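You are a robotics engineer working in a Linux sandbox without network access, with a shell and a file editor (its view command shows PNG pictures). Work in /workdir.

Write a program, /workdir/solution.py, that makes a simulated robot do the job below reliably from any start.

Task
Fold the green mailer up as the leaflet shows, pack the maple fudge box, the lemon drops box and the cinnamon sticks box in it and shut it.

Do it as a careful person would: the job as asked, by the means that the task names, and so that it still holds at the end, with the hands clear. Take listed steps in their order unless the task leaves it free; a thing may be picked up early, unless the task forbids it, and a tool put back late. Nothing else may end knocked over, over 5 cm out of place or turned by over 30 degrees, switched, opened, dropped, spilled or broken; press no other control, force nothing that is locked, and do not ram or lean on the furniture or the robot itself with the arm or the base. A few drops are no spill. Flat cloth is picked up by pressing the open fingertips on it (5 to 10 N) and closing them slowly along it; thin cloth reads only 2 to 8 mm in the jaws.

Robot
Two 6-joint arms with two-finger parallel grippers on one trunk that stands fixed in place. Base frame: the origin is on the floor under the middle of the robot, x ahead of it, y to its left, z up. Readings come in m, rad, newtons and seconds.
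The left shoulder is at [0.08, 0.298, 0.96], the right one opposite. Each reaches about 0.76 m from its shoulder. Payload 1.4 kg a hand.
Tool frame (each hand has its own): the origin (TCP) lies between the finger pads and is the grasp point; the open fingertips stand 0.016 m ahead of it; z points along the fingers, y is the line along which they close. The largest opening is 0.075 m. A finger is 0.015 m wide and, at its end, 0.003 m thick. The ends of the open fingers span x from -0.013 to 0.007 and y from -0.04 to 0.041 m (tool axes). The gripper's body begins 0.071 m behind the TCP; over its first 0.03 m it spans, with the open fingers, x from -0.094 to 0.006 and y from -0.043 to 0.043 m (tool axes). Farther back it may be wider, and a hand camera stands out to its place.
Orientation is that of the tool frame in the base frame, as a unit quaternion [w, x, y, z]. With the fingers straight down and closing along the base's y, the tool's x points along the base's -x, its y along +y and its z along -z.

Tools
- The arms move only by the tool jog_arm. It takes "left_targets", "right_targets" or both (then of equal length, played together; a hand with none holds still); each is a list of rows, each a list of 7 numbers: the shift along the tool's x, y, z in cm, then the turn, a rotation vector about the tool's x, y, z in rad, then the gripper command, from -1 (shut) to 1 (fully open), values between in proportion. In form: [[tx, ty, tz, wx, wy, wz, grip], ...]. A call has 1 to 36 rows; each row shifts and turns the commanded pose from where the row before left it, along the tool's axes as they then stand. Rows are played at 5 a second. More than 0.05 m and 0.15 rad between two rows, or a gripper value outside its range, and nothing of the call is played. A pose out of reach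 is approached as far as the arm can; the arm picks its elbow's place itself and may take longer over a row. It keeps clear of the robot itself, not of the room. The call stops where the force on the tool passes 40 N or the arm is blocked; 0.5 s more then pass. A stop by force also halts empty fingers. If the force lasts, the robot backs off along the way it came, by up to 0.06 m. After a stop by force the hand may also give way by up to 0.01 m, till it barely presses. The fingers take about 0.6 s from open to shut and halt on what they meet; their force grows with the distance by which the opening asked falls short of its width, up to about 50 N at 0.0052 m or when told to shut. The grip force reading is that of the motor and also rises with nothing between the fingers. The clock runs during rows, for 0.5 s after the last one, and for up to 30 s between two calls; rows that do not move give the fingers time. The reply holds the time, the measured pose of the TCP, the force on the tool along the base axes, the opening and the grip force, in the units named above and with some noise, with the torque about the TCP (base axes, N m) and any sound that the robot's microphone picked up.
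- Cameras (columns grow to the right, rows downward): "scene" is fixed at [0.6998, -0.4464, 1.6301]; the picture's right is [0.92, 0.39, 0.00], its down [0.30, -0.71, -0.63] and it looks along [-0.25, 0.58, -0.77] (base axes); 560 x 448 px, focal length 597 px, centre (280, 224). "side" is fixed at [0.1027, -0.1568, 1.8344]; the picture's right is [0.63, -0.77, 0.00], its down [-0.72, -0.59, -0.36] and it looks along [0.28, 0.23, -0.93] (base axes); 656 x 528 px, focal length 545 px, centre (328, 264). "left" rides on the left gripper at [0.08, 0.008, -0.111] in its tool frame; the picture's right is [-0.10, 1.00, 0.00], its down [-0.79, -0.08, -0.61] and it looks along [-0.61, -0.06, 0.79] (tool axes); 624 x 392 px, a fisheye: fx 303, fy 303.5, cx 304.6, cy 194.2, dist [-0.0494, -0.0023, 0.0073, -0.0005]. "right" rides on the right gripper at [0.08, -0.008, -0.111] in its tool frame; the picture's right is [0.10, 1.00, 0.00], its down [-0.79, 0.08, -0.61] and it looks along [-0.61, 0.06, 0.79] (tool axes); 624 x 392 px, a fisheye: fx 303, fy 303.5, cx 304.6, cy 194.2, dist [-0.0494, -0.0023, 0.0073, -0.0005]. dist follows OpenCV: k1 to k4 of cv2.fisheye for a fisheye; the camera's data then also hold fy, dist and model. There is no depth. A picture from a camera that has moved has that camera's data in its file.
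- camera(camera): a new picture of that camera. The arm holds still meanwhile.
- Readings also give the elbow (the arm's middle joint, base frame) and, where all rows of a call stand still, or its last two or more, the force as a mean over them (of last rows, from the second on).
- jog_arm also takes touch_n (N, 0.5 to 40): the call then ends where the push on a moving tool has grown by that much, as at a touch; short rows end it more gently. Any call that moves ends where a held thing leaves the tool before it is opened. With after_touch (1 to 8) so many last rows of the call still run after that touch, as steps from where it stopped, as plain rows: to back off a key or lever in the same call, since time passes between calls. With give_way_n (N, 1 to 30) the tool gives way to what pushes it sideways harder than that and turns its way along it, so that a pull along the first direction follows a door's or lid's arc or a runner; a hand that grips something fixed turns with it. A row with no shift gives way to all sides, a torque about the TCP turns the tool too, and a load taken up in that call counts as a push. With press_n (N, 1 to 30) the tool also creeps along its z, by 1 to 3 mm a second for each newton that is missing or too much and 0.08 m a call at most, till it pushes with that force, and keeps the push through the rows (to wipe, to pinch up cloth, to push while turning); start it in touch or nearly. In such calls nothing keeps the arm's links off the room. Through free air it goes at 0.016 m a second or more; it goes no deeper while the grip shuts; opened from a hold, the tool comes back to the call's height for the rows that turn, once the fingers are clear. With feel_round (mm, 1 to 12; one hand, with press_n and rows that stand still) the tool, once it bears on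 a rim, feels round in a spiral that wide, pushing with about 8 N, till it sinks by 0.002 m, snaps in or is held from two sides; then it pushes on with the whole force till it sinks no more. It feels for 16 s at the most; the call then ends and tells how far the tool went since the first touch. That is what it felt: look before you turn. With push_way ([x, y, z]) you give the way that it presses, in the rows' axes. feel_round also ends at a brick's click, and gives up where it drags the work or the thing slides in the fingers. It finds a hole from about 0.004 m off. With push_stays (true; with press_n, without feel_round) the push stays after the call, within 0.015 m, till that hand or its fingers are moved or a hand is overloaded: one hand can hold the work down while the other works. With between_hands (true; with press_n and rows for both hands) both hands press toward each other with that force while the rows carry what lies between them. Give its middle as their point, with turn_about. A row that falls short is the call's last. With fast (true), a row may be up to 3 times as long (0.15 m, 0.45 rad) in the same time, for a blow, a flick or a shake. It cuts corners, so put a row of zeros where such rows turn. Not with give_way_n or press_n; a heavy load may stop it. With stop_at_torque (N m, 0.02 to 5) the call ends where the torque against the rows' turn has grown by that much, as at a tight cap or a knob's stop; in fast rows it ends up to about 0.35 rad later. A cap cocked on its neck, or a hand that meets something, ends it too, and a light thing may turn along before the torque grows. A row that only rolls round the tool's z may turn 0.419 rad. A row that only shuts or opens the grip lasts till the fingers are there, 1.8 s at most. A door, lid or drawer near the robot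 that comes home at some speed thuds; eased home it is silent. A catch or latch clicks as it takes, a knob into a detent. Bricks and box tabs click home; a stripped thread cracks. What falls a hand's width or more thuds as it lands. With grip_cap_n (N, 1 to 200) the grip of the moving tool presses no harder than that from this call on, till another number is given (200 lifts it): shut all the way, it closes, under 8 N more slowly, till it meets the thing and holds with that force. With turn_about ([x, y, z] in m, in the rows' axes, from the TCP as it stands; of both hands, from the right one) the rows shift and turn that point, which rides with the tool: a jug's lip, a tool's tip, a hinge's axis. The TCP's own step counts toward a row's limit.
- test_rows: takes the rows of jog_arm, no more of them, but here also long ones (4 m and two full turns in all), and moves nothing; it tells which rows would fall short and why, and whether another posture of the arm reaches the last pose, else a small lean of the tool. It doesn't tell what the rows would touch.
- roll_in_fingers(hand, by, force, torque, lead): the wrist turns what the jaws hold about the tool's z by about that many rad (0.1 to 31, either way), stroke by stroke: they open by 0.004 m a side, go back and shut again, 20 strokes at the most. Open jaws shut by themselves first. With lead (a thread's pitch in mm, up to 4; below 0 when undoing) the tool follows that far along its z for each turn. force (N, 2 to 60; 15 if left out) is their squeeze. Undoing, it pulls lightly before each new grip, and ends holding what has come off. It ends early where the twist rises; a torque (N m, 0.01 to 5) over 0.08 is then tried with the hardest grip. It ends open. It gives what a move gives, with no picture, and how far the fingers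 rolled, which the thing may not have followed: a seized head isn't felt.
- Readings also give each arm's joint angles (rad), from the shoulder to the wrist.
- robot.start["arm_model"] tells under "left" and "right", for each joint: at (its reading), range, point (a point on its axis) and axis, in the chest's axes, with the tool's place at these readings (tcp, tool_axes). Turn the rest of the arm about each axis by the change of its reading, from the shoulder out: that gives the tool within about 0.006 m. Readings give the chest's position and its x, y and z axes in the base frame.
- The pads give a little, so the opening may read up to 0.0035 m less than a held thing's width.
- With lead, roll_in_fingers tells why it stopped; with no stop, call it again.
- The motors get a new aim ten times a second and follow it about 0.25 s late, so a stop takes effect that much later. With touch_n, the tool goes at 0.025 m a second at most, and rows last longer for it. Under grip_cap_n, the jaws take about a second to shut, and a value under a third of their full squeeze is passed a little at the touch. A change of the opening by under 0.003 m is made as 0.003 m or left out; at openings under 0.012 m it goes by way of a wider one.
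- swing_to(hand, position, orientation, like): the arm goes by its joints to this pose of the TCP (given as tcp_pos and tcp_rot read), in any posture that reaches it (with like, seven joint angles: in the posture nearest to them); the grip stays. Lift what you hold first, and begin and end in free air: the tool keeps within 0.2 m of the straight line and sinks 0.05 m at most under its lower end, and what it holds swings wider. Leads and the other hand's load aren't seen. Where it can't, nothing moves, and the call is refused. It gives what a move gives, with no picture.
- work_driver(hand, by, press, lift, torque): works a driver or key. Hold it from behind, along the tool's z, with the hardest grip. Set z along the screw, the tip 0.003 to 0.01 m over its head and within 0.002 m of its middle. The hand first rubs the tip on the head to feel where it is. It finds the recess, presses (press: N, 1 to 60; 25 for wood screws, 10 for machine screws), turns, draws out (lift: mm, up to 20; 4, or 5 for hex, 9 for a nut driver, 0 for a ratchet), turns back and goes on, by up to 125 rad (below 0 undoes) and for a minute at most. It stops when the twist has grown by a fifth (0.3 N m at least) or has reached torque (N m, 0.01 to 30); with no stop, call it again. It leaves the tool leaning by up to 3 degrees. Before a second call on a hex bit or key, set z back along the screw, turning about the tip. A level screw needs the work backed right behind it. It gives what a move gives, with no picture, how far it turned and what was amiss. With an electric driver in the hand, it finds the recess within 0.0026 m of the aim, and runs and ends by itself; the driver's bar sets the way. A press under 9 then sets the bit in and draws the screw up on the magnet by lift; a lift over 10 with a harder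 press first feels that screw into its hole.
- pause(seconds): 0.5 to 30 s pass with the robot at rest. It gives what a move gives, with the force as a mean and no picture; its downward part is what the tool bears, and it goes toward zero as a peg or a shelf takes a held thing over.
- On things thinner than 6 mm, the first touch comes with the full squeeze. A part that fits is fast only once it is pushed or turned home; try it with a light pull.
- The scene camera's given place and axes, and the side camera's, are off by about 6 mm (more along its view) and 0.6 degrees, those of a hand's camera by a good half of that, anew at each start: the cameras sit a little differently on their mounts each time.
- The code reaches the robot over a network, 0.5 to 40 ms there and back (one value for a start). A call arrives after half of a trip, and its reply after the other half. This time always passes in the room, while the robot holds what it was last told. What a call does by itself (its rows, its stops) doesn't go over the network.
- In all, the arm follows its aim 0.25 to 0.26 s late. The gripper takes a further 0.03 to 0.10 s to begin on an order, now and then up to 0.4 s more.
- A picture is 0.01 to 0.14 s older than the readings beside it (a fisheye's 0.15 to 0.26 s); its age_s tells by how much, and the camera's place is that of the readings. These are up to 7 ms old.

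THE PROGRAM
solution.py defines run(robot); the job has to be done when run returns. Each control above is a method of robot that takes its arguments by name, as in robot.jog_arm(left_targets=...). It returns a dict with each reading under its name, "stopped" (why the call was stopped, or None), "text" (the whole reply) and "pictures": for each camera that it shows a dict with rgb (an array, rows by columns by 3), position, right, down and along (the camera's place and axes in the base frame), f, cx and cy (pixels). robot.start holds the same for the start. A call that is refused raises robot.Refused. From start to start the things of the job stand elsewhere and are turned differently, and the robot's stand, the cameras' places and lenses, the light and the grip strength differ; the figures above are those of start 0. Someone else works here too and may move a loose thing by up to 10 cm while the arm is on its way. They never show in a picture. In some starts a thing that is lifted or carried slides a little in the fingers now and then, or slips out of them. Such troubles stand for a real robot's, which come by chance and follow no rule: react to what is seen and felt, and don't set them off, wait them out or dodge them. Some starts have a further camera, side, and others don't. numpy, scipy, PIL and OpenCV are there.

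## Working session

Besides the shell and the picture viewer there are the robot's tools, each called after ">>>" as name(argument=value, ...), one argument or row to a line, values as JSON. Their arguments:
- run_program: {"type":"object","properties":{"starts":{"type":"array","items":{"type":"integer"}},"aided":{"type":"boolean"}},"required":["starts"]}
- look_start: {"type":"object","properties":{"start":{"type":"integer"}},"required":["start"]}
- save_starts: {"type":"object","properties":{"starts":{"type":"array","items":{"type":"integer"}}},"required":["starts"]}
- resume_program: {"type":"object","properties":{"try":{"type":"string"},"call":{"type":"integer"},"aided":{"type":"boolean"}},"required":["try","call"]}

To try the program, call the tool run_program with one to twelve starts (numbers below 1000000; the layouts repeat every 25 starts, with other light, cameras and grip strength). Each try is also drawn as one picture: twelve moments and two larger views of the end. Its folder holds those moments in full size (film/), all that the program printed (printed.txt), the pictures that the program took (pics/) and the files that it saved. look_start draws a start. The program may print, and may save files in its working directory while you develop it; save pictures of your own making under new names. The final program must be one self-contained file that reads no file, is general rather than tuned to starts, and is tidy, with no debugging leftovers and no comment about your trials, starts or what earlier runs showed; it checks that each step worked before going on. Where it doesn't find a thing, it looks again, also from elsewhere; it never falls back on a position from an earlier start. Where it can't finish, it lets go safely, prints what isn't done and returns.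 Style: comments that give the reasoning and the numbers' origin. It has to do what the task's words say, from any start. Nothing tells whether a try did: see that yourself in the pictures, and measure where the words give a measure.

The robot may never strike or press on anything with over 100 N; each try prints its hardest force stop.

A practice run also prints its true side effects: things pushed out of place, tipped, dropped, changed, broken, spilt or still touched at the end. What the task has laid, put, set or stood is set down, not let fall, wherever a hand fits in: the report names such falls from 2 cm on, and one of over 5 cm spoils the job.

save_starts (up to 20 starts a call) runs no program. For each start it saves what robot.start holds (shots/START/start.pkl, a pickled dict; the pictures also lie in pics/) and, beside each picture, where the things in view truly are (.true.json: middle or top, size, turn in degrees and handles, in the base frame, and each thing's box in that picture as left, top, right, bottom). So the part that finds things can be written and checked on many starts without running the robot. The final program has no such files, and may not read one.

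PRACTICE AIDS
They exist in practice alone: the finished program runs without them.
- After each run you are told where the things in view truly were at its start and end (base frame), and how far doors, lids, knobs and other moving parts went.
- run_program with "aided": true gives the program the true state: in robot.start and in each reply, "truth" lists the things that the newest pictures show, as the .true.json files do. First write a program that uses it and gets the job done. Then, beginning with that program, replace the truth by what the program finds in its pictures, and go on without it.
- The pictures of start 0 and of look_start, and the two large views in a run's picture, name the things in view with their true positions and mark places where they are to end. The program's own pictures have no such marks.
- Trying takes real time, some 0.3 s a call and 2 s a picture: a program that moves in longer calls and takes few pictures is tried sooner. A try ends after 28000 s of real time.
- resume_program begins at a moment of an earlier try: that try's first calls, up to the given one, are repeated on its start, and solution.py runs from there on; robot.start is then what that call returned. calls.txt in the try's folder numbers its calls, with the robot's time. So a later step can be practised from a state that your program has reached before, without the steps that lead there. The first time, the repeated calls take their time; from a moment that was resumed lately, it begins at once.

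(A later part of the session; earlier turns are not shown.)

```bash
cd /workdir && cat src/e_plan.py
```

```text
# ---------------------------------------------------------------- planning
# The trunk's plate, the two arm mounts and the mast; test_rows refuses poses within
# about 0.02 m of them.
TRUNK = [((-0.1, -0.42, 0.81), (0.148, 0.42, 0.85)), ((0.01, 0.255, 0.85), (0.105, 0.345, 1.0)),
         ((0.01, -0.345, 0.85), (0.105, -0.255, 1.0)), ((-0.1, -0.05, 0.85), (0.04, 0.05, 1.8))]
ROOMY = 0.012    # more spare room than this is no better


def finger_gap(local, opening):
    """Distance from points in tool axes to the nearer finger, below zero inside it."""
    depth = TIP - local[..., 2]
    out = np.abs(local[..., 1]) - opening / 2
    thick, back = (np.interp(depth, FIN[:, 0] / 1000, FIN[:, k] / 1000) for k in (1, 2))
    return np.max([-depth, depth - 0.085, local[..., 0] - 0.006, 0.72 * (back - local[..., 0]), -out, 0.95 * (out - thick)], 0)


def hand_room(p, R, opening, mailer, touch=()):
    """Spare room (m) between tool poses and the mailer or the table; what is meant to be touched counts as roomy."""
    centres, tips = p[:, None] + HAND_BALLS[:, :3] @ np.swapaxes(R, -1, -2), finger_points(p, R, opening)
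    spare = [(centres[..., 2] - HAND_BALLS[:, 3]).min(-1) - TABLE - 0.004,
             tips[..., 2].min(-1) - TABLE + 0.014 * ('table' in touch)]
    rail = p[:, None] + RAIL_POINTS @ np.swapaxes(R, -1, -2)
    spare.append(rail[..., 2].min(-1) - TABLE - 0.002)
    if mailer is not None:
        spare += [(mailer.gap(centres, PANELS) - HAND_BALLS[:, 3]).min(-1) - 0.002, mailer.gap(rail, PANELS).min(-1)]
        rims = mailer.rims()
        rims = rims[np.all((rims > rail.min((0, 1)) - 0.02) & (rims < rail.max((0, 1)) + 0.02), 1)]
        spare.append(box_gap((rims - p[:, None]) @ R, *RAIL).min(-1, initial=1))
        for names, grace in (([n for n in PANELS if n not in touch], 0), ([n for n in PANELS if n in touch], 0.014)):
            if names:
                rims = mailer.rims(names)
                rims = rims[np.all((rims > tips.min((0, 1)) - 0.02) & (rims < tips.max((0, 1)) + 0.02), 1)]
                spare.append(mailer.gap(tips, names).min(-1) + grace)
                spare.append(finger_gap((rims - p[:, None]) @ R, opening).min(-1, initial=1) + grace)
    return np.min(spare, 0)


class Room:
    """Everything but the mailer that an arm has to keep clear of."""

    def __init__(self):
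        self.blocks = {}    # things on the table: origin, axes, low corner, high corner
        self.edges = []    # of the table: a point, and the way onto the table
        self.cleared = None    # where the flat blank lay at first: nothing else stands there

    def with_mailer(self, mailer):
        """The room with the folded-up tray and each panel of its lid as further blocks."""
        room = copy.copy(self)
        room.blocks = {**self.blocks, 'tray': (mailer.origin, mailer.axes, -TRAY * [1, 1, 0], TRAY)}
        for name in SUBTREE['lid']:
            (R, t), corners = mailer.frames[name], PANELS[name].corners
            room.blocks[name] = t, R, corners.min(0) - 0.004, corners.max(0) + 0.004
        return room

    def without(self, name):
        room = copy.copy(self)
        room.blocks = {key: block for key, block in self.blocks.items() if key != name}
        return room

    def free_spots(self, box):
        """Places on the table where a box can be put aside, the nearest to it first."""
        grid = np.array(list(itertools.product(np.arange(-0.21, 0.22, 0.03), np.arange(-0.12, 0.28, 0.03), [0])))
        spots = np.array([[x, y, yaw * DEG] for x, y, _ in to_room(self.cleared, grid) for yaw in range(-90, 90, 30)])
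        points = to_room(spots[:, None], box.points + TABLE * Z)
        spots = spots[(self.gap(points).min(1) > 0.03) & (self.inland(points).min(1) > 0.02)]
        return spots[np.argsort(np.linalg.norm(spots[:, :2] - box.place[:2], axis=1), kind='stable')]

    def gap(self, points, guard=0.0):
        gaps = [box_gap(points, low, high) - guard for low, high in TRUNK]
        gaps += [box_gap(points, low, high, origin, axes) for origin, axes, low, high in self.blocks.values()]
        return np.min(gaps, 0)

    def inland(self, points):
        """How far points lie from the table's edges."""
        return np.min([(points - point) @ way for point, way in self.edges], 0)

    def fits(self, mailer, places):
        """Spare room (m) of the mailer at each place: off everything else, its floor on the table."""
        own = mailer.placed()
        rims, floor = (to_room(places[:, None], own.rims(names)[::3]) for names in (PANELS, ['floor']))
        return np.minimum(self.gap(rims).min(-1) - 0.008, self.inland(floor).min(-1))

    def clearance(self, hand, q, opening, rest=None, mailer=None, place=np.zeros(3), guard=0.018, table=TABLE):
        """Spare room (m) of each joint vector. The mailer counts for the links only: hand_room has the hand."""
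        p, R, _, _ = forward(hand, q)
        centres, radii = arm_balls(hand, q)
        tips = hand_corners(p, R, opening)
        points, size = np.concatenate([centres, tips], -2), np.r_[radii + 0.004, np.zeros(tips.shape[-2])]
        gap = self.gap(points, guard) - size
        gap[..., len(radii) - 2:len(radii)] = 1    # the upper arm stands on its mount
        spare = [0.12 * (joint_room(q) - 0.03), (centres[..., 2] - radii).min(-1) - table - 0.004, gap.min(-1)]
        if rest is not None:
            gaps = cdist(points.reshape(-1, 3), rest[0]) - rest[1]
            spare.append((gaps.min(-1).reshape(gap.shape) - size).min(-1) - 0.018)
        if mailer is not None:
            links = slice(len(HAND_BALLS), None)
            local = (centres[:, links] - (place * [1, 1, 0])[..., None, :]) @ axes_of(place)
            spare.append((mailer.gap(local, PANELS) - radii[links]).min(-1) - 0.006)
        return np.min(spare, 0)


def arm_bulk(hand, q, opening):
    """An arm as an obstacle for the other one."""
    centres, radii = arm_balls(hand, q)
    p, R, _, _ = forward(hand, q)
    fins = np.array([[x, s * (opening * 500 + y), z] for s in (1, -1)
                     for x, y, z in ((-2, 2, 8), (-6, 4, -10), (-8, 6, -30), (-30, 6, -30), (-8, 10, -55), (-45, 10, -55), (-80, 10, -60))])
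    return np.vstack([centres, p + fins @ R.T / 1000]), np.r_[radii, [0.008, 0.012, 0.015, 0.015, 0.018, 0.018, 0.018] * 2]


def apart(a, b):
    """The gap between two sets of balls."""
    return (cdist(a[0], b[0]) - a[1][:, None] - b[1]).min()


def spread(along, most, rolls=24, step=10):
    """Tool orientations whose fingers point within so many degrees of a direction."""
    first = tool_axes(along, np.cross(along, [0.6, 0.48, 0.64]))
    out = []
    for lean in np.arange(0, most + 1, step) * DEG:
        for way in np.linspace(0, 2 * np.pi, max(1, round(2 * np.pi * np.sin(lean) / (step * DEG))), endpoint=False):
            out.append(first @ turn(lean * np.array([np.cos(way), np.sin(way), 0])))
    spins = np.array([turn(2 * np.pi * k / rolls * Z) for k in range(rolls)])
    return (np.array(out)[:, None] @ spins).reshape(-1, 3, 3)


def family(close, leans, tilts, along=-Z):
    """Orientations that close along a direction, either way round: leant about it, then tilted toward it."""
    side = unit(np.cross(close, along))
    return np.array([turn(side * tilt * DEG) @ turn(close * lean * DEG) @ tool_axes(along, way * close)
                     for way in (1, -1) for lean in leans for tilt in tilts])


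def axes_of(place):
    c, s = np.cos(place[..., 2, None]), np.sin(place[..., 2, None])
    return np.stack([c * X + s * Y, c * Y - s * X, Z + 0 * c], -1)


def to_room(place, p, R=None):
    """From the frame of something that stands at x, y and yaw to the base frame."""
    place = np.asarray(place, float)
    axes = axes_of(place)
    p = (axes @ p[..., None])[..., 0] + place * [1, 1, 0]
    return p if R is None else (p, axes @ R)


class Step:
    """One waypoint of a stroke: where a point of the tool is to be, for an orientation yet to be chosen.

    A tool point's y counts in half openings, so that it rides on a finger. With against, the
    fingers stand back from the point as far as their shape needs to just touch that panel.
    """

    def __init__(self, point, opening, mailer, touch=(), against=None, swing=np.eye(3),
                 force=0 * Z, torque=0 * Z, shut=False, back=0.0, aside=0 * Z):
        self.point, self.opening, self.mailer, self.touch, self.against = point, opening, mailer, touch, against
        self.swing, self.force, self.torque, self.shut, self.back, self.aside = swing, force, torque, shut, back, aside

    def but(self, **changes):
        return Step(**{**vars(self), **changes})

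    def pose(self, R, tip):
        R = self.swing @ R
        p = self.point - (R @ (tip * [1, self.opening / 2, 1])[..., None])[..., 0]
        if self.against is None:
            return p - self.back * R[..., 2] + self.aside, R
        panel, axes, origin = self.against
        away = unit(np.maximum(-axes[:, 2], [-1, -1, 0]) + 1e-6 * axes @ panel.way)
        walls, limits = np.vstack([panel.normals, -Z]), np.r_[panel.limits, CARD / 2]
        rate, shift = walls @ (away @ axes) + 1e-9, 0
        for side in (1, -1) if self.opening < 0.005 else (tip[..., 1, None, None],):
            points = p[..., None, :] + (FINGER_EDGES + self.opening / 2 * Y) * (X + side * Y + Z) @ np.swapaxes(R, -1, -2)
            ends = (limits - (points - origin) @ axes @ walls.T) / rate
            leave, enter = ends[..., rate > 0].min(-1), ends[..., rate < 0].max(-1, initial=-1)
            shift = np.maximum(shift, np.where(enter < leave, leave, 0).max(-1))
        return p + shift[..., None] * away - self.back * R[..., 2] + self.aside, R


class Job:
    """A stroke in the mailer's own frame, with those hand orientations that fit the mailer's shape."""

    def __init__(self, steps, options, tips, cost=0, tip_first=()):
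        tips, cost = np.broadcast_to(tips, (len(options), 3)), cost + np.zeros(len(options))
        for step in tip_first:    # here the fingertip itself should push, not the finger's side
            p, R = step.pose(options, tips)
            cost = cost + 0.5 * np.linalg.norm(p + (R @ (tips * [1, step.opening / 2, 1])[..., None])[..., 0] - step.point, axis=1)
        alive, spare = np.flatnonzero(cost < 0.012), np.full(len(options), ROOMY)
        for step in steps[::-1]:
            if len(alive):
                spare[alive] = np.minimum(spare[alive], hand_room(*step.pose(options[alive], tips[alive]), step.opening, step.mailer, step.touch))
                alive = alive[spare[alive] > 0]
        self.kept, self.offered = alive, len(options)
        self.steps, self.options, self.tips, self.cost, self.spare = steps, options[alive], tips[alive], cost[alive], spare[alive]
        self.poses = [step.pose(self.options, self.tips) for step in steps]

    def swept(self):
        """Points 0.02 m apart on the way of the card's moving edges."""
        rims = np.array([step.mailer.rims() if step.mailer else np.zeros((0, 3)) for step in self.steps])
        rims = rims[:, np.linalg.norm(rims - rims[0], axis=2).max(0) > 0.01]
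        points = np.linspace(rims[:-1], rims[1:], 4).reshape(-1, 3)
        return points[np.unique(np.round(points / 0.02), axis=0, return_index=True)[1]]

    def rank(self, room, hand, places, rest=None, care=0.0):
        """For each place of the mailer and each orientation: the spare room less the cost, or -1 where it does not fit.

        With care, the arm's room counts for more than that of the fingers, which is the same at all places."""
        shape = places.shape[:-1] + self.spare.shape
        at, k = (index.ravel() for index in np.indices((places.size // 3, len(self.spare))))
        places, spare, score = places.reshape(-1, 3)[at], np.full(len(k), ROOMY), np.full(len(k), -1.0)
        alive = np.arange(len(k))
        for thorough, (step, (p, R)) in itertools.product((False, True), list(zip(self.steps, self.poses))):
            if len(alive):
                q = inverse(hand, *to_room(places[alive], p[k[alive]], R[k[alive]]))
                left = 0.12 * (joint_room(q) - 0.03)
                if thorough:
                    left = room.clearance(hand, q, step.opening, rest, step.mailer, places[alive], 0.02)
                if thorough and step.force.any():    # a push is asked for as a pose beyond the true one, and the trunk's guard goes by that
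                    aim = np.clip(q + step.force[2] * jacobian(hand, q)[:, 2] / STIFFNESS, Q_LOW + 0.2, Q_HIGH - 0.2)
                    left = np.minimum(left, Room().clearance(hand, aim, step.opening, guard=0.02, table=0))
                if step.force.any():    # fingers press only where the table is
                    for side in (-0.5, 0.5):
                        tip = step.point + side * step.opening * R[k[alive], :, 1] * (self.tips[k[alive], 1:2] == 0)
                        left = np.minimum(left, room.inland(to_room(places[alive], tip)) - 0.008)
                spare[alive] = np.minimum(spare[alive], left)
                alive = alive[spare[alive] > 0]
        _, first, same = np.unique(at[alive], return_index=True, return_inverse=True)
        alive = alive[room.gap(to_room(places[alive[first], None], self.swept)).min(-1, initial=1)[same] > 0.004]
        score[alive] = np.minimum(spare[alive], self.spare[k[alive]]) - self.cost[k[alive]] - care * (ROOMY - spare[alive])
        return score.reshape(shape)


def offered_ranks(job, room, hand, places):
    """A job's ranks in the order of the orientations that it was offered."""
    score = np.full(places.shape[:-1] + (job.offered,), -1.0)
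    score[..., job.kept] = job.rank(room, hand, places)
    return score


class Stroke:
    """A job, with the hand and the orientation chosen for it."""

    def __init__(self, job, hand, k, score, place):
        self.job, self.hand, self.score, self.place = job, hand, score, place
        self.steps, self.R, self.tip = job.steps, job.options[k], job.tips[k]
        self.shift = np.zeros(3)    # corrects for where the arm was found to be

    def pose(self, step):
        return to_room(self.place, *step.pose(self.R, self.tip))

    def joints(self, step):
        return inverse(self.hand, *self.pose(step))

    def bulk(self):
        """What the other arm has to keep clear of meanwhile."""
        card = to_room(self.place, self.job.swept)
        parts = [arm_bulk(self.hand, self.joints(step), step.opening) for step in self.steps] + [(card, np.full(len(card), -0.012))]
        return np.vstack([centres for centres, _ in parts]), np.concatenate([radii for _, radii in parts])


def best_strokes(room, jobs, hand, place, rest=None, count=1):
    found = []
    for job in jobs:
        score = job.rank(room, hand, place, rest)
        found += [Stroke(job, hand, k, score[k], place) for k in np.argsort(-score)[:count] if score[k] > -1]
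    return sorted(found, key=lambda stroke: -stroke.score)[:count]


def best_pair(room, jobs, holds, place, hands=HANDS, tries=4):
    """The best stroke for a working hand and, if holds are given, for the hand that holds the mailer meanwhile."""
    best = (-1, None, None)
    for hand in hands:
        for work in best_strokes(room, jobs, hand, place, None, tries if holds else 1):
            if work.score <= best[0]:
                break
            for hold in best_strokes(room, holds, other(hand), place, work.bulk()) if holds else [None]:
                score = min(work.score, hold.score if hold else 1)
                if score > best[0]:
                    best = score, work, hold
    return best


PARK = {'left': np.array([0.9, -0.25, 1.65, 1.3, 0, 0]), 'right': np.array([-0.9, -0.25, 1.65, 1.3, 0, 0])}


def route(room, hand, start, goal, opening, mailer, rest, load=None):
    """A way between two postures through free air, as joint vectors; by other postures where the straight one is blocked."""
    def leg(a, b, step=0.05):
        n = max(1, int(np.ceil(np.abs((b - a) * [1.2, 1.2, 1, 0.8, 0.8, 0.6]).max() / step)))
        return a + (b - a) * np.arange(1, n + 1)[:, None] / n

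    def spare(q):
        p, R, _, _ = forward(hand, q)
        gaps = [room.clearance(hand, q, opening, rest, mailer), hand_room(p, R, opening, mailer)]
        if load is not None:
            points = p[:, None] + load @ np.swapaxes(R, -1, -2)
            gaps += [gap.min(-1) - 0.005 for gap in (room.gap(points), mailer.gap(points, PANELS), points[..., 2] - TABLE)]
        return np.min(gaps, 0)
    ends = spare(np.array([start, goal]))

    def clear(a, b):
        q = leg(a, b, 0.03)
        # near its two ends a way may be as tight as they are
        need = np.minimum(0.018, np.min([e - 0.003 + 0.04 * np.abs(q - x).max(1) for e, x in zip(ends, (start, goal))], 0))
        return np.all(spare(q[::5]) > need[::5]) and np.all(spare(q) > need)
    if clear(start, goal):
        return leg(start, goal, 0.075)
    rng = np.random.default_rng(0)
    trees = [{(): start}, {(): goal}]
    for k in range(1500):
        grow, meet = trees[k % 2], trees[1 - k % 2]
        base = start + (goal - start) * rng.uniform(-0.1, 1.1)
        lift = np.array([0, -1, -0.1, 0.5, 0, 0]) * rng.uniform(0, 0.9)
        q = np.clip(base + lift + rng.normal(0, min(0.5, 0.12 + k / 500), 6), Q_LOW + 0.2, Q_HIGH - 0.2)
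        key = min(grow, key=lambda n: np.abs(grow[n] - q).sum())
        q = grow[key] + (q - grow[key]) * min(1, rng.uniform(0.3, 1.5) / np.abs(q - grow[key]).max())
        if not clear(grow[key], q):
            continue
        key += (k,)
        grow[key] = q
        near = min(meet, key=lambda n: np.abs(meet[n] - q).sum())
        if clear(q, meet[near]):
            way = [grow[key[:i]] for i in range(len(key) + 1)] + [meet[near[:i]] for i in range(len(near), -1, -1)]
            way, short = way[::-1] if k % 2 else way, [start]
            while len(way) > 1:
                way = way[next(i for i in range(len(way) - 1, 0, -1) if i == 1 or clear(way[0], way[i])):]
                short.append(way[0])
            return np.vstack([leg(a, b, 0.075) for a, b in zip(short, short[1:])])
    raise Failed(f'no free way for the {hand} arm')
```

```bash
cd /workdir && cat src/l_watch.py
```

```text
# ------------------------------------------------------------------ looking
FIXED = ('scene', 'side')
# High postures from which the hands' cameras sweep the table: azimuth and wrist pitch of the left arm.
LOOK_ROUND = [((0.5, 1.3), (-0.4, 1.3)), ((1.1, 1.1), (0.05, 0.9))]


class Watcher(Worker):
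    """Keeps track of where things are."""

    def __init__(self, robot):
        super().__init__(robot)
        self.boxes = [Box(name) for name in BOXES]

    def look_round(self, postures):
        views = []
        for hand, s in zip(HANDS, (1, -1)):
            self.park(other(hand))
            for azimuth, pitch in postures:
                self.travel(hand, np.r_[s * azimuth, PARK[hand][1:3], pitch, 0, 0])
                views += self.views([hand])
            self.park(hand)
        return self.views(FIXED) + views

    def adopt(self, views, reach, yaws):
        """Searches each view for the mailer, and fits them one by one, the clearest first. Gives those that fit."""
        finds = [find_mailer([view], self.mailer, reach, yaws) for view in views]
        order, fitting = np.argsort([-score for score, _ in finds]), []
        for k, value, size in zip((0, 1, 5), finds[order[0]][1], (0.02, 0.02, 0.1)):
            self.eyes.reset(k, value, size)
        for k in order:
            fit = self.eyes.fit([views[k]])
            if fit.matches and fit.found.sum() > 40:
                self.eyes.accept(fit.state, fit.spread)
                fitting.append(views[k])
        for view in views:
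            view.place(self.eyes.state)
        return fitting

    def survey(self):
        """Finds the blank, the leaflet, the boxes on their board and the table's edge."""
        views = []
        self.eyes.reset(0, 0.4, 0.4)    # the middle of what the arms can reach
        for postures in LOOK_ROUND:
            views += self.look_round(postures)
            if len(self.adopt(views, 0.45, np.arange(-180, 180, 8) * DEG)) < 2:
                continue
            mailer = self.mailer
            seen, leaflet = find_leaflet(views, mailer)
            _, near = max((find_box(views, box, mailer.place, 0.55, [ON_BOARD]) for box in self.boxes[1:]), key=lambda found: found[0])
            _, board = find_board(views, near)
            finds = [find_box(views, box, board, 0.16, [ON_BOARD]) for box in self.boxes]
            print('survey', round(seen, 2), [round(f[0], 2) for f in finds])    #D
            if min(seen, *(score for score, _ in finds)) > 0.6:
                break
        else:
            raise Failed('the mailer, its leaflet or a box is not to be seen')
        half = np.array([*BOARD[:2], 0]) / 2 + [0.003, 0.003, 0]
        self.room.blocks.update(leaflet=leaflet_block(leaflet), board=(np.r_[board[:2], TABLE], axes_of(board), -half, half + BOARD[2] * Z))
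        for box, (_, place) in zip(self.boxes, finds):
            self.put(box, place)
        # the board lies square to the table, and the leaflet faces the front edge
        self.room.edges = find_table_edges(views, mailer, board[2] + np.pi * round((leaflet[2] - board[2]) / np.pi))
        self.room.cleared = mailer.place

    def stack_top(self, box):
        return TABLE + CARD + BOX_HEIGHT * sum(b.packed for b in self.boxes if b is not box)

    def put(self, box, place):
        """Notes where a box is, which also tells what it lies on."""
        middle, (origin, axes, low, high) = np.r_[place[:2], TABLE + 0.001], self.room.blocks['board']
        box.packed = box_gap(middle, -TRAY * [0.6, 0.6, 0], TRAY * [0.6, 0.6, 1], self.mailer.origin, self.mailer.axes) < 0
        box.place, box.bottom = place, self.stack_top(box) if box.packed else ON_BOARD if box_gap(middle, low, high, origin, axes) < 0 else TABLE
        self.room.blocks[box.name] = box.block()
        if box.packed:
            del self.room.blocks[box.name]

    def calibrate(self):
        """Close views of the flat blank tell each camera's seat on its hand, and how far the joints are from their readings."""
        for hand in HANDS:
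            seated = False
            for x, y, spare in ((0, 60, False), (0, 130, True), (0, 0, True), (-110, -60, False), (110, -60, False)):
                if not (seated and spare) and self.view_from([hand], self.mailer.at(x, y, 0), [0.2, 0.23], *(() if x else (-0.1, 0.015))):
                    views = self.views([hand])
                    seated = seated or self.eyes.fit_fingers(views[0])
                    if not self.check(views):
                        self.inspect(hand, {})
            print('fingers', hand, seated)    #D
            self.park(hand)

    def check(self, views):
        """Corrects the arms and the mailer by pictures, if they show it about where it should be."""
        self.eyes.loosen(0.0007, 0.2)
        fit = self.eyes.fit(views)
        if fit.matches:
            self.eyes.accept(fit.state, fit.spread)
        return fit.matches

    def aim(self, stroke):
        """Has a look from where the hand is, and aims its stroke anew."""
        views = self.views([stroke.hand])
        seen = self.check(views) or self.check(views + self.views(FIXED))
        if not seen or np.abs((self.mailer.place - stroke.place) / [0.015, 0.015, 0.08]).max() > 1:
            raise Moved('the mailer is not where it was')
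        stroke.place = self.mailer.place

    def take(self, stroke):
        self.begin(stroke)
        self.aim(stroke)

    def judge(self, views, result):
        """The best fit among the shapes between the last known one and that which a stroke should have left."""
        before, fits = {name: self.mailer.angle(name) for name in result}, []
        span = max([abs(result[name] - before[name]) for name in result], default=0)
        for share in np.linspace(1, 0, 1 + int(np.ceil(span / 22))):
            guess = self.eyes.fork()
            for name in result:
                size = 0.5 if name.startswith('top') else np.clip(abs(result[name] - before[name]) / 2, 4, 10)
                guess.expect({name: before[name] + share * (result[name] - before[name])}, size)
            guess.rest(self.holder)
            fits.append(guess.fit(views))
            fits[-1].score += 5 * (share == 1)    # most strokes do what they should
            if fits[0].matches and all(map(fits[0].sure_of, list(result)[:1])):
                break
        return max(fits, key=lambda fit: fit.score)

    def inspect(self, hand, result):
        """Sees how the mailer stands after a stroke: first from where the hand is, then from better places."""
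        self.eyes.stir(result)
        known, main, best = self.eyes, list(result)[:1], None
        for k, aim in enumerate((None, 0.2, 0.45, 0.05)):
            if best:
                self.eyes = known.fork()    # the arm goes round the likeliest shape
                self.eyes.state[MAILER] = best.state[MAILER] if best.matches else self.mailer.bent(result).state
                target = np.mean([self.mailer.on(name, *1000 * PANELS[name].middle) for name in (*main, *main, 'floor')], 0)
                try:
                    hand = self.view_from(self.free_hands(), target, [0.25, 0.3], aim, 0.01) or hand
                finally:
                    self.eyes = known
            if not (best and best.matches):
                fixed = self.views(FIXED)
            views = fixed + self.views([hand])
            best = self.judge(views, result)
            if not best.matches:
                best = max(best, self.find_again(views, result), key=lambda fit: fit.score)
            self.judged(k, best, main)    #D
            if best.matches and (k > 1 or all(map(best.sure_of, main))):
                return self.eyes.accept(best.state, best.spread)
        raise Failed('the mailer is not to be recognised')

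    def find_again(self, views, result):
        """Searches as far round the mailer's last place as someone may have moved it."""
        known, fits = self.eyes, []
        for shape in (known.mailer, known.mailer.bent(result))[:1 + bool(result)]:
            for view in views:
                view.place(known.state)
            self.eyes = known.fork()
            self.eyes.moved_to(find_mailer(views, shape, 0.15, shape.yaw + np.arange(-48, 49, 6) * DEG)[1])
            fits.append(self.judge(views, result))
            self.eyes = known
        return max(fits, key=lambda fit: fit.score)

    def locate(self, box):
        """Looks for a box where it should be, then as far round as it may have been moved, then all over the table."""
        for reach in (0.03, 0.15, 0.5):
            if reach > 0.2:
                views = self.look_round(LOOK_ROUND[0])
            else:
                hand = self.view_from(HANDS, np.r_[box.place[:2], box.bottom], [0.25 + reach / 2, 0.3 + reach / 2], 0.2, 0.02)
                views = self.views([hand, *FIXED])
            score, place = find_box(views, box, box.place, reach, [box.bottom] if reach < 0.1 else [TABLE, ON_BOARD, self.stack_top(box)], self.room)
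            print('   locate', box.name, reach, round(score, 2))    #D
            if score > 0.5:
                break
        else:
            raise Failed(f'the {box.name} box is not to be seen')
        self.put(box, place)

    def aim_at(self, box, stroke):
        """Has a look from above a box, and aims the stroke anew."""
        views = self.views([stroke.hand])
        score, place = find_box(views, box, box.place, 0.11, [box.bottom], self.room)
        score, place = fit_box(views[0], box, place if score > 0.55 else box.place)
        place[2] += np.pi * round((stroke.place[2] - place[2]) / np.pi)
        self.aimed(box, score, place)    #D
        if score < 0.15 or np.linalg.norm((place - stroke.place) / [0.028, 0.028, 0.3]) > 1:
            raise Moved('it is not where it was')
        box.place = stroke.place = place
```

```bash
cd /workdir && for s in 29 33 34 36 40 50; do echo == $s; sed -n '/CKPT D3/,$p' runs/066_start$s/notes.txt | cut -c1-200 | head -32; done
```

```text
== 29
CKPT D3 call 1030 clock 1418.7 wall 1566
--- lid shut left 9
   look 1038 left 1  [1 1 -1] [-2 4 0] 
  1040 arc: off [-2 0 3] w 74.7 F [4 7 4] Ft [-2 -3 -2] lid=-38 moved [5 1 0]
  1044 arc: off [4 1 2] w 74.5 F [4 6 3] Ft [0 -2 -3] back=91 lid=-18 tuck=77 moved [5 1 0]
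  1048 arc: off [1 0 1] w 74.5 F [3 5 3] Ft [-2 -3 -4] lid=5 tuck=88 moved [5 1 0]
  1051 arc: off [1 -2 0] w 59.1 F [4 3 4] Ft [0 -1 -3] lid=21 tuck=96 moved [5 1 0]
  1054 arc: off [1 3 3] w 44.8 F [3 3 3] Ft [2 1 -4] lid=31 tuck=112 moved [4 2 0]
  1056 arc: off [3 3 0] w 49.6 F [-2 -1 8] Ft [2 2 -5] lid=46 tuck=113 moved [6 5 1]
  1057 arc: off [1 0 1] w 46.9 F [0 -1 6] Ft [2 2 -5] lid=57 tuck=111 moved [6 6 1]
  1058 arc: off [3 3 2] w 43.5 F [0 0 7] Ft [3 2 -6] lid=67 moved [6 5 1]
  1059 arc: off [1 12 2] rot [3 0 1] w 74.9 F [0 3 4] Ft [2 0 -5] lid=62 tuck=107 moved [6 6 1]
  1060 arc: off [3 12 3] rot [3 0 2] w 74.9 F [-2 -2 2] Ft [0 0 -4] lid=71 tuck=104 moved [6 2 1]
  1061 arc: off [1 6 1] w 74.9 F [-4 -1 3] Ft [1 1 -4] lid=88 tuck=92 moved [6 -2 1]
  1062 pressed: off [1 5 1] w 74.9 F [-4 -1 3] Ft [1 1 -4]  moved [6 -2 1]
   1067 see0 389/450 ['lid 90'] [-3 4 0]  | 
CKPT Dr call 1067 clock 1470.3 wall 1610
CKPT end call 1067 clock 1470.3 wall 1610
   1073 see0 393/466 ['lid 89'] [-3 4 0]  | 
The END
calls 1073 wall 1619 cpu 93
== 33
CKPT D3 call 1085 clock 1479.0 wall 1649
--- lid shut left 9
   look 1093 left 1  [-4 3 -1] [2 -1 -1] 
  1097 arc: off [0 0 4] w 74.9 F [1 6 2] Ft [-3 -6 -3]  moved [-1 -2 1]
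  1101 arc: off [0 2 1] w 74.9 F [0 6 2] Ft [-4 -7 -6] lid=-20 tuck=80 moved [-1 -2 1]
  1105 arc: off [-2 -1 0] w 74.9 F [-3 4 3] Ft [-4 -9 -8] lid=2 tuck=88 moved [-1 -2 1]
  1108 arc: off [0 -2 -1] w 58.9 F [-2 4 3] Ft [-6 -3 -8] lid=17 tuck=99 moved [-1 -2 1]
  1111 arc: off [2 1 1] w 44.5 F [-3 3 3] Ft [-5 1 -8] lid=32 tuck=110
  1113 arc: off [2 2 4] w 47.6 F [-1 0 6] Ft [-6 3 -11] lid=41 tuck=115
  1114 arc: off [3 2 2] w 48.0 F [-2 1 6] Ft [-6 5 -13] lid=52
  lag left 14 [0.01 0.02 0.04 -0.05 0.03 0]
Stopped: stopped in row 2 (left hand): the held thing left the tool; the comman
  1115 arc: off [3 7 5] w 42.5 F [-1 -1 2] lid=62 moved [0 3 1]
  1117 arc: off [2 14 8] rot [3 0 0] w 74.9 F [1 2 4] Ft [0 3 -5] lid=53 tuck=101 moved [0 4 2]
  1118 arc: off [1 26 12] rot [6 0 0] w 74.9 F [0 -5 7] Ft [-1 2 -8]  TILT2 moved [0 4 1]
While folding the lid: the hand was held up.
   1124 see0 509/654 ['lid 22'] [-2 -2 -1]  | lid=22 tuck=70
--- lid shut left 12
   look 1128 left 1  [2 1 0] [-2 -2 -1] 
  1131 arc: off [-2 -7 1] w 56.2 F [1 4 2] Ft [0 -1 -3] lid=26 tuck=89 moved [-2 2 1]
  1134 arc: off [1 -1 -1] w 65.1 F [-2 -5 -3] lid=24 tuck=70 moved [0 9 3]
  1136 arc: off [0 0 -1] w 74.9 F [-1 -5 -3]  moved [0 9 3]
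  1139 arc: off [-1 -1 1] w 58.9 F [1 5 1] Ft [-1 -3 -2]  moved [0 9 3]
  1143 arc: off [-1 -1 1] w 44.5 F [1 2 3] Ft [-1 0 -3] lid=40 tuck=95 moved [0 10 3]
  1145 arc: off [-2 1 1] w 47.2 F [2 2 4] Ft [-1 0 -3] lid=51 tuck=100 moved [0 11 2]
  1146 arc: off [-2 0 3] w 47.2 F [2 2 3] Ft [-1 -1 -5] lid=60 tuck=96 moved [0 11 2]
  1147 arc: off [-1 5 2] w 43.7 F [1 2 4] Ft [1 -1 -6] front=91 lid=69 tuck=94 moved [0 14 2]
  1148 arc: off [2 12 2] rot [3 0 0] w 74.9 F [1 5 0] Ft [1 -1 -4] lid=64 tuck=85 moved [0 14 2]
  1149 arc: off [3 11 2] rot [3 -1 1] w 74.9 F [-2 -3 2] Ft [2 -1 -4] lid=74 tuck=70 moved [1 11 2]
  1150 arc: off [3 8 1] w 74.9 F [-1 -2 4] Ft [0 -2 -3] lid=85 tuck=63 moved [1 9 2]
  1151 pressed: off [3 7 1] w 74.9 F [0 -2 3] Ft [0 -2 -3]  moved [1 9 2]
   1156 see0 297/422 ['lid 55'] [-1 -3 -1] innerL:98>102 | lid=54
== 34
CKPT D3 call 1049 clock 1465.5 wall 1704
--- lid shut left 8
   look 1056 left 1  [-5 1 -3] [0 8 1] 
  1060 arc: off [-1 -2 4] w 75.0 F [0 9 2] Ft [-1 -23 -9] lid=-36 moved [8 1 -1]
  1064 arc: off [1 3 1] w 74.9 F [0 8 2] Ft [0 -12 -5] lid=-18 tuck=78 moved [8 1 -1]
  1068 arc: off [0 1 0] w 75.0 F [-1 7 2] Ft [0 -13 -6] lid=3 tuck=88 moved [8 1 -1]
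  1071 arc: off [0 -1 0] w 61.0 F [0 4 2] Ft [1 -8 -4] lid=19 tuck=96 moved [8 1 -1]
  1074 arc: off [0 0 1] w 45.3 F [-1 3 3] Ft [2 -8 -4] lid=32 tuck=110 moved [8 1 -1]
  1076 arc: off [3 3 4] w 47.0 F [-1 3 4] Ft [3 -5 -5] back=91 lid=41 tuck=115 moved [8 3 -1]
  1077 arc: off [5 3 5] w 47.0 F [-1 1 5] Ft [2 -4 -7] lid=50 moved [9 4 -1]
  lag left 10 [-0.01 -0.01 0.02 0 0.06 0.03]
Stopped: stopped in row 2 (left hand): the held thing left the tool; the comman
  1078 arc: off [4 2 2] w 44.5 F [0 0 2] lid=65 tuck=110 innerR=98 moved [9 5 -1]
  1079 arc: off [2 8 5] w 75.0 F [1 4 2] Ft [-1 1 -3] lid=58 tuck=107 moved [9 5 -1]
  1080 arc: off [3 18 9] rot [4 -1 1] w 75.0 F [-1 -4 4] Ft [0 1 -4] lid=61 moved [9 5 -1]
While folding the lid: the hand was held up.
   1086 see0 315/445 ['lid 29'] [1 7 2]  | lid=28 tuck=70
--- lid shut left 11
   look 1090 left 1  [2 2 -2] [1 7 2] 
  1094 arc: off [1 -4 2] w 49.4 F [1 3 3] Ft [-4 -2 -4] lid=32 tuck=94 moved [8 3 -1]
  1097 arc: off [-1 3 -1] w 61.6 F [-5 -7 -3] lid=28 tuck=70 moved [8 7 0]
  1100 arc: off [-1 -3 0] w 75.0 F [-3 -8 -4]  moved [8 7 0]
  1103 arc: off [0 1 1] w 57.4 F [2 5 0] Ft [-4 -4 -3]  moved [8 7 0]
  1107 arc: off [-1 -2 1] w 46.6 F [4 4 2] Ft [-4 -3 -3] lid=42 tuck=91 moved [9 10 0]
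  1109 arc: off [4 5 3] w 46.7 F [3 4 2] Ft [-5 -3 -4] lid=52 tuck=93 moved [10 17 2]
  1110 arc: off [3 4 1] w 46.7 F [3 3 2] Ft [-5 -3 -4] lid=62 tuck=90 moved [10 17 2]
  1111 arc: off [3 5 1] w 43.0 F [4 2 1] Ft [-5 -2 -3] lid=70 moved [10 18 2]
  1112 arc: off [2 13 3] rot [3 0 0] w 75.0 F [2 6 2] Ft [-6 -4 -2] lid=65 tuck=82 moved [10 18 2]
  1113 arc: off [2 11 2] rot [3 -1 1] w 75.0 F [-3 -3 1] Ft [-3 -3 -2] lid=74 tuck=70 moved [10 14 2]
  1114 arc: off [1 8 6] w 75.0 F [-2 -4 6] Ft [-3 -3 -4] lid=80 moved [10 12 1]
  1115 pressed: off [1 8 6] w 75.0 F [-3 -4 5] Ft [-3 -3 -4]  moved [10 12 1]
   1120 see0 360/429 ['lid 54'] [-1 8 1]  | lid=54
== 36
CKPT D3 call 1065 clock 1463.7 wall 1678
--- lid shut right 9
   look 1073 right 1  [-1 1 0] [6 -2 0] 
  1077 arc: off [-1 -3 3] w 74.8 F [-4 8 3] Ft [1 3 1] lid=-36 moved [0 -7 0]
  1081 arc: off [-2 2 1] w 74.8 F [-3 6 3] Ft [5 -2 -3] lid=-16 tuck=76 moved [0 -7 0]
  1085 arc: off [-1 1 0] w 74.8 F [-3 5 3] Ft [4 0 -3] lid=7 tuck=88 moved [0 -7 0]
  1088 arc: off [0 -1 0] w 59.9 F [-3 3 3] Ft [5 0 -4] lid=24 tuck=95 moved [0 -7 0]
  1091 arc: off [-2 2 1] w 44.6 F [-2 2 4] Ft [3 2 -3] lid=35 tuck=110 moved [-1 -6 0]
  1093 arc: off [-2 4 2] w 49.1 F [1 -1 7] Ft [3 3 -3] back=91 lid=46 tuck=114 innerR=99 moved [-1 -4 0]
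  1094 arc: off [-2 0 1] w 46.7 F [1 -1 8] Ft [4 2 -3] lid=58 tuck=112 moved [-1 -3 0]
  1095 arc: off [-3 5 2] w 44.3 F [1 0 7] Ft [3 2 -2] lid=68 moved [-2 -2 0]
  1096 arc: off [-2 12 4] w 75.1 F [0 2 5] Ft [3 1 -2] lid=62 tuck=107 moved [-2 -2 0]
  1097 arc: off [-2 11 3] w 75.1 F [3 -2 2] Ft [3 -1 -1] lid=75 tuck=101 moved [-1 -5 0]
  1098 arc: off [0 6 0] w 75.1 F [3 -2 3] lid=89 tuck=90 moved [0 -10 -1]
  1099 pressed: off [-1 5 1] w 75.1 F [3 -1 2]  moved [0 -10 -1]
   1104 see0 421/502 ['lid 90'] [7 -2 0] innerL:98>102 | 
CKPT Dr call 1104 clock 1521.1 wall 1730
CKPT end call 1104 clock 1521.1 wall 1730
   1110 see0 468/526 ['lid 90'] [7 -2 0]  | 
The END
calls 1110 wall 1737 cpu 97
== 40
CKPT D3 call 1044 clock 1422.1 wall 1704
--- lid shut left 10
   look 1051 left 1  [-5 2 -1] [-1 4 1] innerL:97>102
  1053 arc: off [-2 -1 3] w 75.0 F [1 7 1] Ft [0 -2 -3]  moved [4 1 -1]
  1057 arc: off [0 2 0] w 75.0 F [-1 7 1] Ft [0 -5 -5] lid=-17 tuck=81 moved [4 1 -1]
  1060 arc: off [2 -2 1] w 75.0 F [-1 4 2] Ft [-1 -4 -6] back=91 lid=3 tuck=89 moved [4 1 -1]
  1063 arc: off [2 -2 0] w 61.0 F [-1 5 4] Ft [-1 0 -6] lid=18 tuck=99 moved [4 1 -1]
  1066 arc: off [1 -2 0] w 44.2 F [0 3 3] Ft [-2 2 -9] lid=32 tuck=112 moved [4 1 -1]
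  1068 arc: off [1 1 4] w 46.5 F [-2 0 7] Ft [0 6 -12] lid=42 tuck=114 moved [4 3 -1]
  1069 arc: off [3 5 4] w 46.0 F [0 1 6] Ft [0 8 -15] lid=52 moved [6 8 -1]
  1070 arc: off [3 6 4] w 43.5 F [0 3 4] Ft [0 9 -18] lid=64 tuck=112 moved [5 10 -1]
  1071 arc: off [0 15 4] rot [3 0 2] w 75.0 F [-1 4 3] Ft [0 12 -19] lid=58 tuck=107 moved [5 11 -1]
  1072 arc: off [0 15 2] rot [3 0 2] w 75.0 F [1 -2 1] Ft [-1 8 -15] lid=71 tuck=104 innerR=98 moved [5 8 -1]
  1073 arc: off [-3 -2 -3] w 75.0 F [2 -3 2] Ft [-1 7 -13] lid=90 tuck=89 moved [4 -5 0]
  1074 pressed: off [-2 -4 -3] w 75.0 F [2 -2 3] Ft [-1 7 -13]  moved [4 -5 0]
   1079 see0 409/492 ['lid 89'] [-4 3 1] innerL:97>102 | 
CKPT Dr call 1079 clock 1471.9 wall 1748
CKPT end call 1079 clock 1471.9 wall 1748
   1085 see0 366/480 ?? ['lid 89'] [-4 3 1] innerL:97>102 | 
   1088 see1 515/632 ['lid 89'] [-4 3 0] innerL:97>102 | 
The END
calls 1089 wall 1761 cpu 108
== 50
CKPT D3 call 1123 clock 1525.0 wall 1729
--- lid shut left 10
   look 1130 left 1  [-2 -1 -1] [-11 -2 0] innerL:96>102 innerR:95>101
  1134 arc: off [1 -1 6] w 75.0 F [0 7 2]  moved [-3 11 0]
  1138 arc: off [2 2 1] w 74.9 F [0 6 2] lid=-19 tuck=78 moved [-3 11 0]
  1142 arc: off [0 -1 -1] w 75.0 F [-1 4 2] Ft [0 -3 -3] lid=3 tuck=91 moved [-3 11 0]
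  1145 arc: off [0 -2 -1] w 58.3 F [-1 4 3] Ft [1 3 -1] lid=18 tuck=101 moved [-3 11 0]
  1148 arc: off [-1 -1 -1] w 46.5 F [-1 2 3] Ft [0 0 -4] lid=34 tuck=113 moved [-3 11 0]
  1150 arc: off [1 3 5] w 47.3 F [-2 0 7] Ft [3 3 -8] lid=40 tuck=115 moved [-2 16 0]
  1151 arc: off [2 3 2] w 46.9 F [-2 1 5] Ft [5 5 -9] lid=54 tuck=113 moved [-1 18 0]
  lag left 10 [-0.02 0 0.02 -0.01 0.05 0.02]
Stopped: stopped in row 2 (left hand): the held thing left the tool; the comman
  1152 arc: off [3 6 2] w 43.5 F [-1 0 2] lid=65 moved [-1 19 0]
  1154 arc: off [4 11 7] w 75.0 F [-1 4 2] Ft [0 1 -6] lid=56 tuck=98 moved [-1 19 0]
  1155 arc: off [2 12 3] w 75.0 F [0 -1 0] Ft [-2 1 -5] lid=70 tuck=78 moved [-1 18 0]
  1156 arc: off [1 9 2] w 75.0 F [2 0 1] Ft [-2 -1 -5] lid=83 tuck=67 moved [-1 17 0]
  1157 pressed: off [1 7 2] w 75.0 F [1 -1 2] Ft [-2 -1 -5]  moved [-1 16 0]
   1162 see0 361/454 ['lid 51'] [-11 -2 0] innerL:96>102 innerR:95>101 | lid=50
--- lid shut left -1
   look 1166 left 1  [2 2 -1] [-11 -2 0] innerR:95>101
  1170 arc: off [-1 -1 2] w 49.0 F [0 0 3] Ft [-1 -3 -2] lid=60 tuck=81 moved [-2 29 0]
  1174 arc: off [0 1 -1] w 49.0 F [-3 -4 -1] lid=50 tuck=70 moved [-2 31 1]
  1179 arc: off [-2 3 0] w 75.0 F [-3 -5 -2]  moved [-2 31 1]
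  1182 arc: off [1 -1 1] w 57.0 F [2 5 1] Ft [-3 -3 -2]  moved [-2 31 1]
  1185 arc: off [-1 -1 0] w 46.9 F [2 4 1]  moved [-2 31 1]
  1187 arc: off [0 -2 0] w 53.0 F [0 1 3] Ft [-4 -3 -2] lid=57 moved [-2 31 1]
  1190 arc: off [-3 -3 1] w 50.2 F [-1 0 4] lid=67 moved [-2 32 1]
  1191 arc: off [-2 2 2] w 44.3 F [-1 1 3] lid=74 tuck=71 moved [-2 32 1]
  1192 arc: off [5 9 2] w 75.0 F [-2 1 3] Ft [-3 -2 -2] lid=72 tuck=69 moved [-2 32 1]
  1193 arc: off [4 7 0] w 75.0 F [-3 -3 1] lid=81 moved [-1 28 0]
  1194 arc: off [5 8 4] w 75.0 F [-1 -3 5] Ft [-4 -2 -4] lid=85 tuck=61 moved [-1 28 0]
  1195 pressed: off [4 8 4] w 75.0 F [0 -2 5] Ft [-4 -2 -4]  moved [-1 28 0]
```

```bash
cd /workdir && echo == 42; sed -n '/CKPT C /,$p' runs/066_start42/notes.txt | cut -c1-190 | head -70; echo == 32;  sed -n '/CKPT C2/,$p' runs/066_start32/notes.txt | cut -c1-190 | head -40; echo == 30; cut -c1-220 runs/066_start30/notes.txt
```

```text
== 42
CKPT C call 724 clock 933.6 wall 1044
relocate [('left', 0.344, 0.265, -80)]
   look 728 left 1  [0 0 0] [-8 12 1] 
  737 hold: off [-3 -1 1] w 2.4 F [3 2 -2] Ft [-1 -3 4]  moved [12 6 -1]
  738 slid: off [-4 -3 2] w 2.4 F [2 3 -2] Ft [0 -3 4]  moved [-28 11 -1]
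   745 see0 432/523 [] [-9 12 1]  | 
CKPT C0 call 745 clock 985.8 wall 1104
--- maple fudge right 4 False
     aim 0.39 [-0.3 14.2] 1.3
  752 touch: off [0 3 -5] w 74.4 F [1 -6 10] Ft [-16 -73 4]  moved [13 7 -1]
  755 shut: off [-1 -2 1] w 51.6 F [-1 -2 0] Ft [-10 -46 3]  moved [13 7 -1]
  763 down: off [0 -2 -1] w 51.6 F [2 -2 6] Ft [-16 27 1]  moved [13 7 -1]
   locate maple fudge 0.03 0.98
     772 maple fudge False true [207.9 129.3 0] 169 tilt 0 err [-7 15]
--- maple fudge left 4 True
     aim 0.78 [-7 10.9] -0.7
  781 touch: off [0 1 -5] w 74.9 F [1 0 5] Ft [5 10 2]  moved [13 7 -1]
  784 shut: off [1 1 1] w 51.6 F [2 5 0] Ft [8 13 1]  moved [13 7 -1]
   look 789 left 1 NO MATCH [0 0 0] [-9 12 1] 
   look 791 left 3  [0 2 0] [-9 12 1] 
  799 down: off [-1 0 0] w 51.6 F [-1 -1 12] Ft [-1 -4 4]  moved [13 7 -1]
   locate maple fudge 0.03 2.63
     807 maple fudge True true [13.9 6 3] -1 tilt 0 err [-8 12]
CKPT C1 call 807 clock 1087.5 wall 1180
--- lemon drops left 0 True
     aim 0.47 [6.7 8.7] 1.0
  lag left 69 [-0.02 0.11 -0.08 0.14 -0.02 0.04]
Stopped: stopped in row 2 (left hand): the force on the tool passed its limit a
  lag left 114 [-0.02 0.2 -0.09 0.13 0 0.02]
Stopped: stopped in row 3 (left hand): the force on the tool passed its limit a
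  816 touch: off [-14 0 -3] w 74.6 F [-12 -3 4]  moved [13 7 -1]
  lag left 109 [-0.02 0.16 -0.1 0.26 -0.04 0]
Stopped: stopped in row 2 (left hand): the arm was blocked (hand on something o
  822 shut: off [-20 -4 -30] rot [-1 4 0] w 42.2 F [-18 -4 8]  moved [13 7 -1]
While packing the lemon drops box: it is not in the jaws.
   827 see0 206/293 [] [-9 11 1]  | 
   locate lemon drops 0.03 1.19
     832 lemon drops False true [341.7 268.7 35] 53 tilt 90 err [8 19]
FAILED the lemon drops box is not in the mailer
calls 833 wall 1222 cpu 79
== 32
CKPT C2 call 933 clock 1262.7 wall 1432
--- cinnamon sticks left 4 True
     aim 0.33 [2.1 -2.2] 1.0
  943 touch: off [11 0 -1] rot [0 -4 0] w 74.9 F [-4 -2 11] Ft [341 209 0]  moved [5 7 0]
  lag left 65 [0 0.05 0.01 0.13 -0.01 0.02]
Stopped: stopped in row 6 (left hand): the arm was blocked (hand on something o
  949 shut: off [-24 -13 -33] rot [-3 5 0] w 44.4 F [-4 -4 0]  moved [5 7 0]
left hand   row 6 (row 6: joint 3 at its end (1 is at the shoulder); short by 0.02 m and 0.035 rad)
While packing the cinnamon sticks box: the left arm was stopped on its way.
FAILED the left arm has not arrived
  lag left 40 [0 0.04 0.1 -0.16 0 0]
Stopped: stopped in row 5 (left hand): the force on the tool changed by as much
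  lag left 21 [0 -0.03 0.06 0.07 -0.01 -0.01]
Stopped: stopped in row 4 (left hand): the force on the tool passed its limit a
calls 958 wall 1465 cpu 84
== 30
CKPT survey call 0 clock 0.0 wall 0
survey 3.18 [np.float64(2.93), np.float64(3.37), np.float64(3.1)]
CKPT calib call 17 clock 32.9 wall 41
   look 20 left 1  [0 -2 -4] [-1 -1 0] 
   look 23 left 1  [-1 -1 0] [0 -1 0] 
   look 26 left 1  [0 -2 -2] [0 0 0] 
fingers left True
   look 30 right 1  [-3 -4 -3] [1 1 0] 
right hand  row 12 (row 12: the arm would meet the robot's body; short by 0.005 m and 0.017 rad)
FAILED the right arm was stopped on its way
calls 34 wall 81 cpu 4
```

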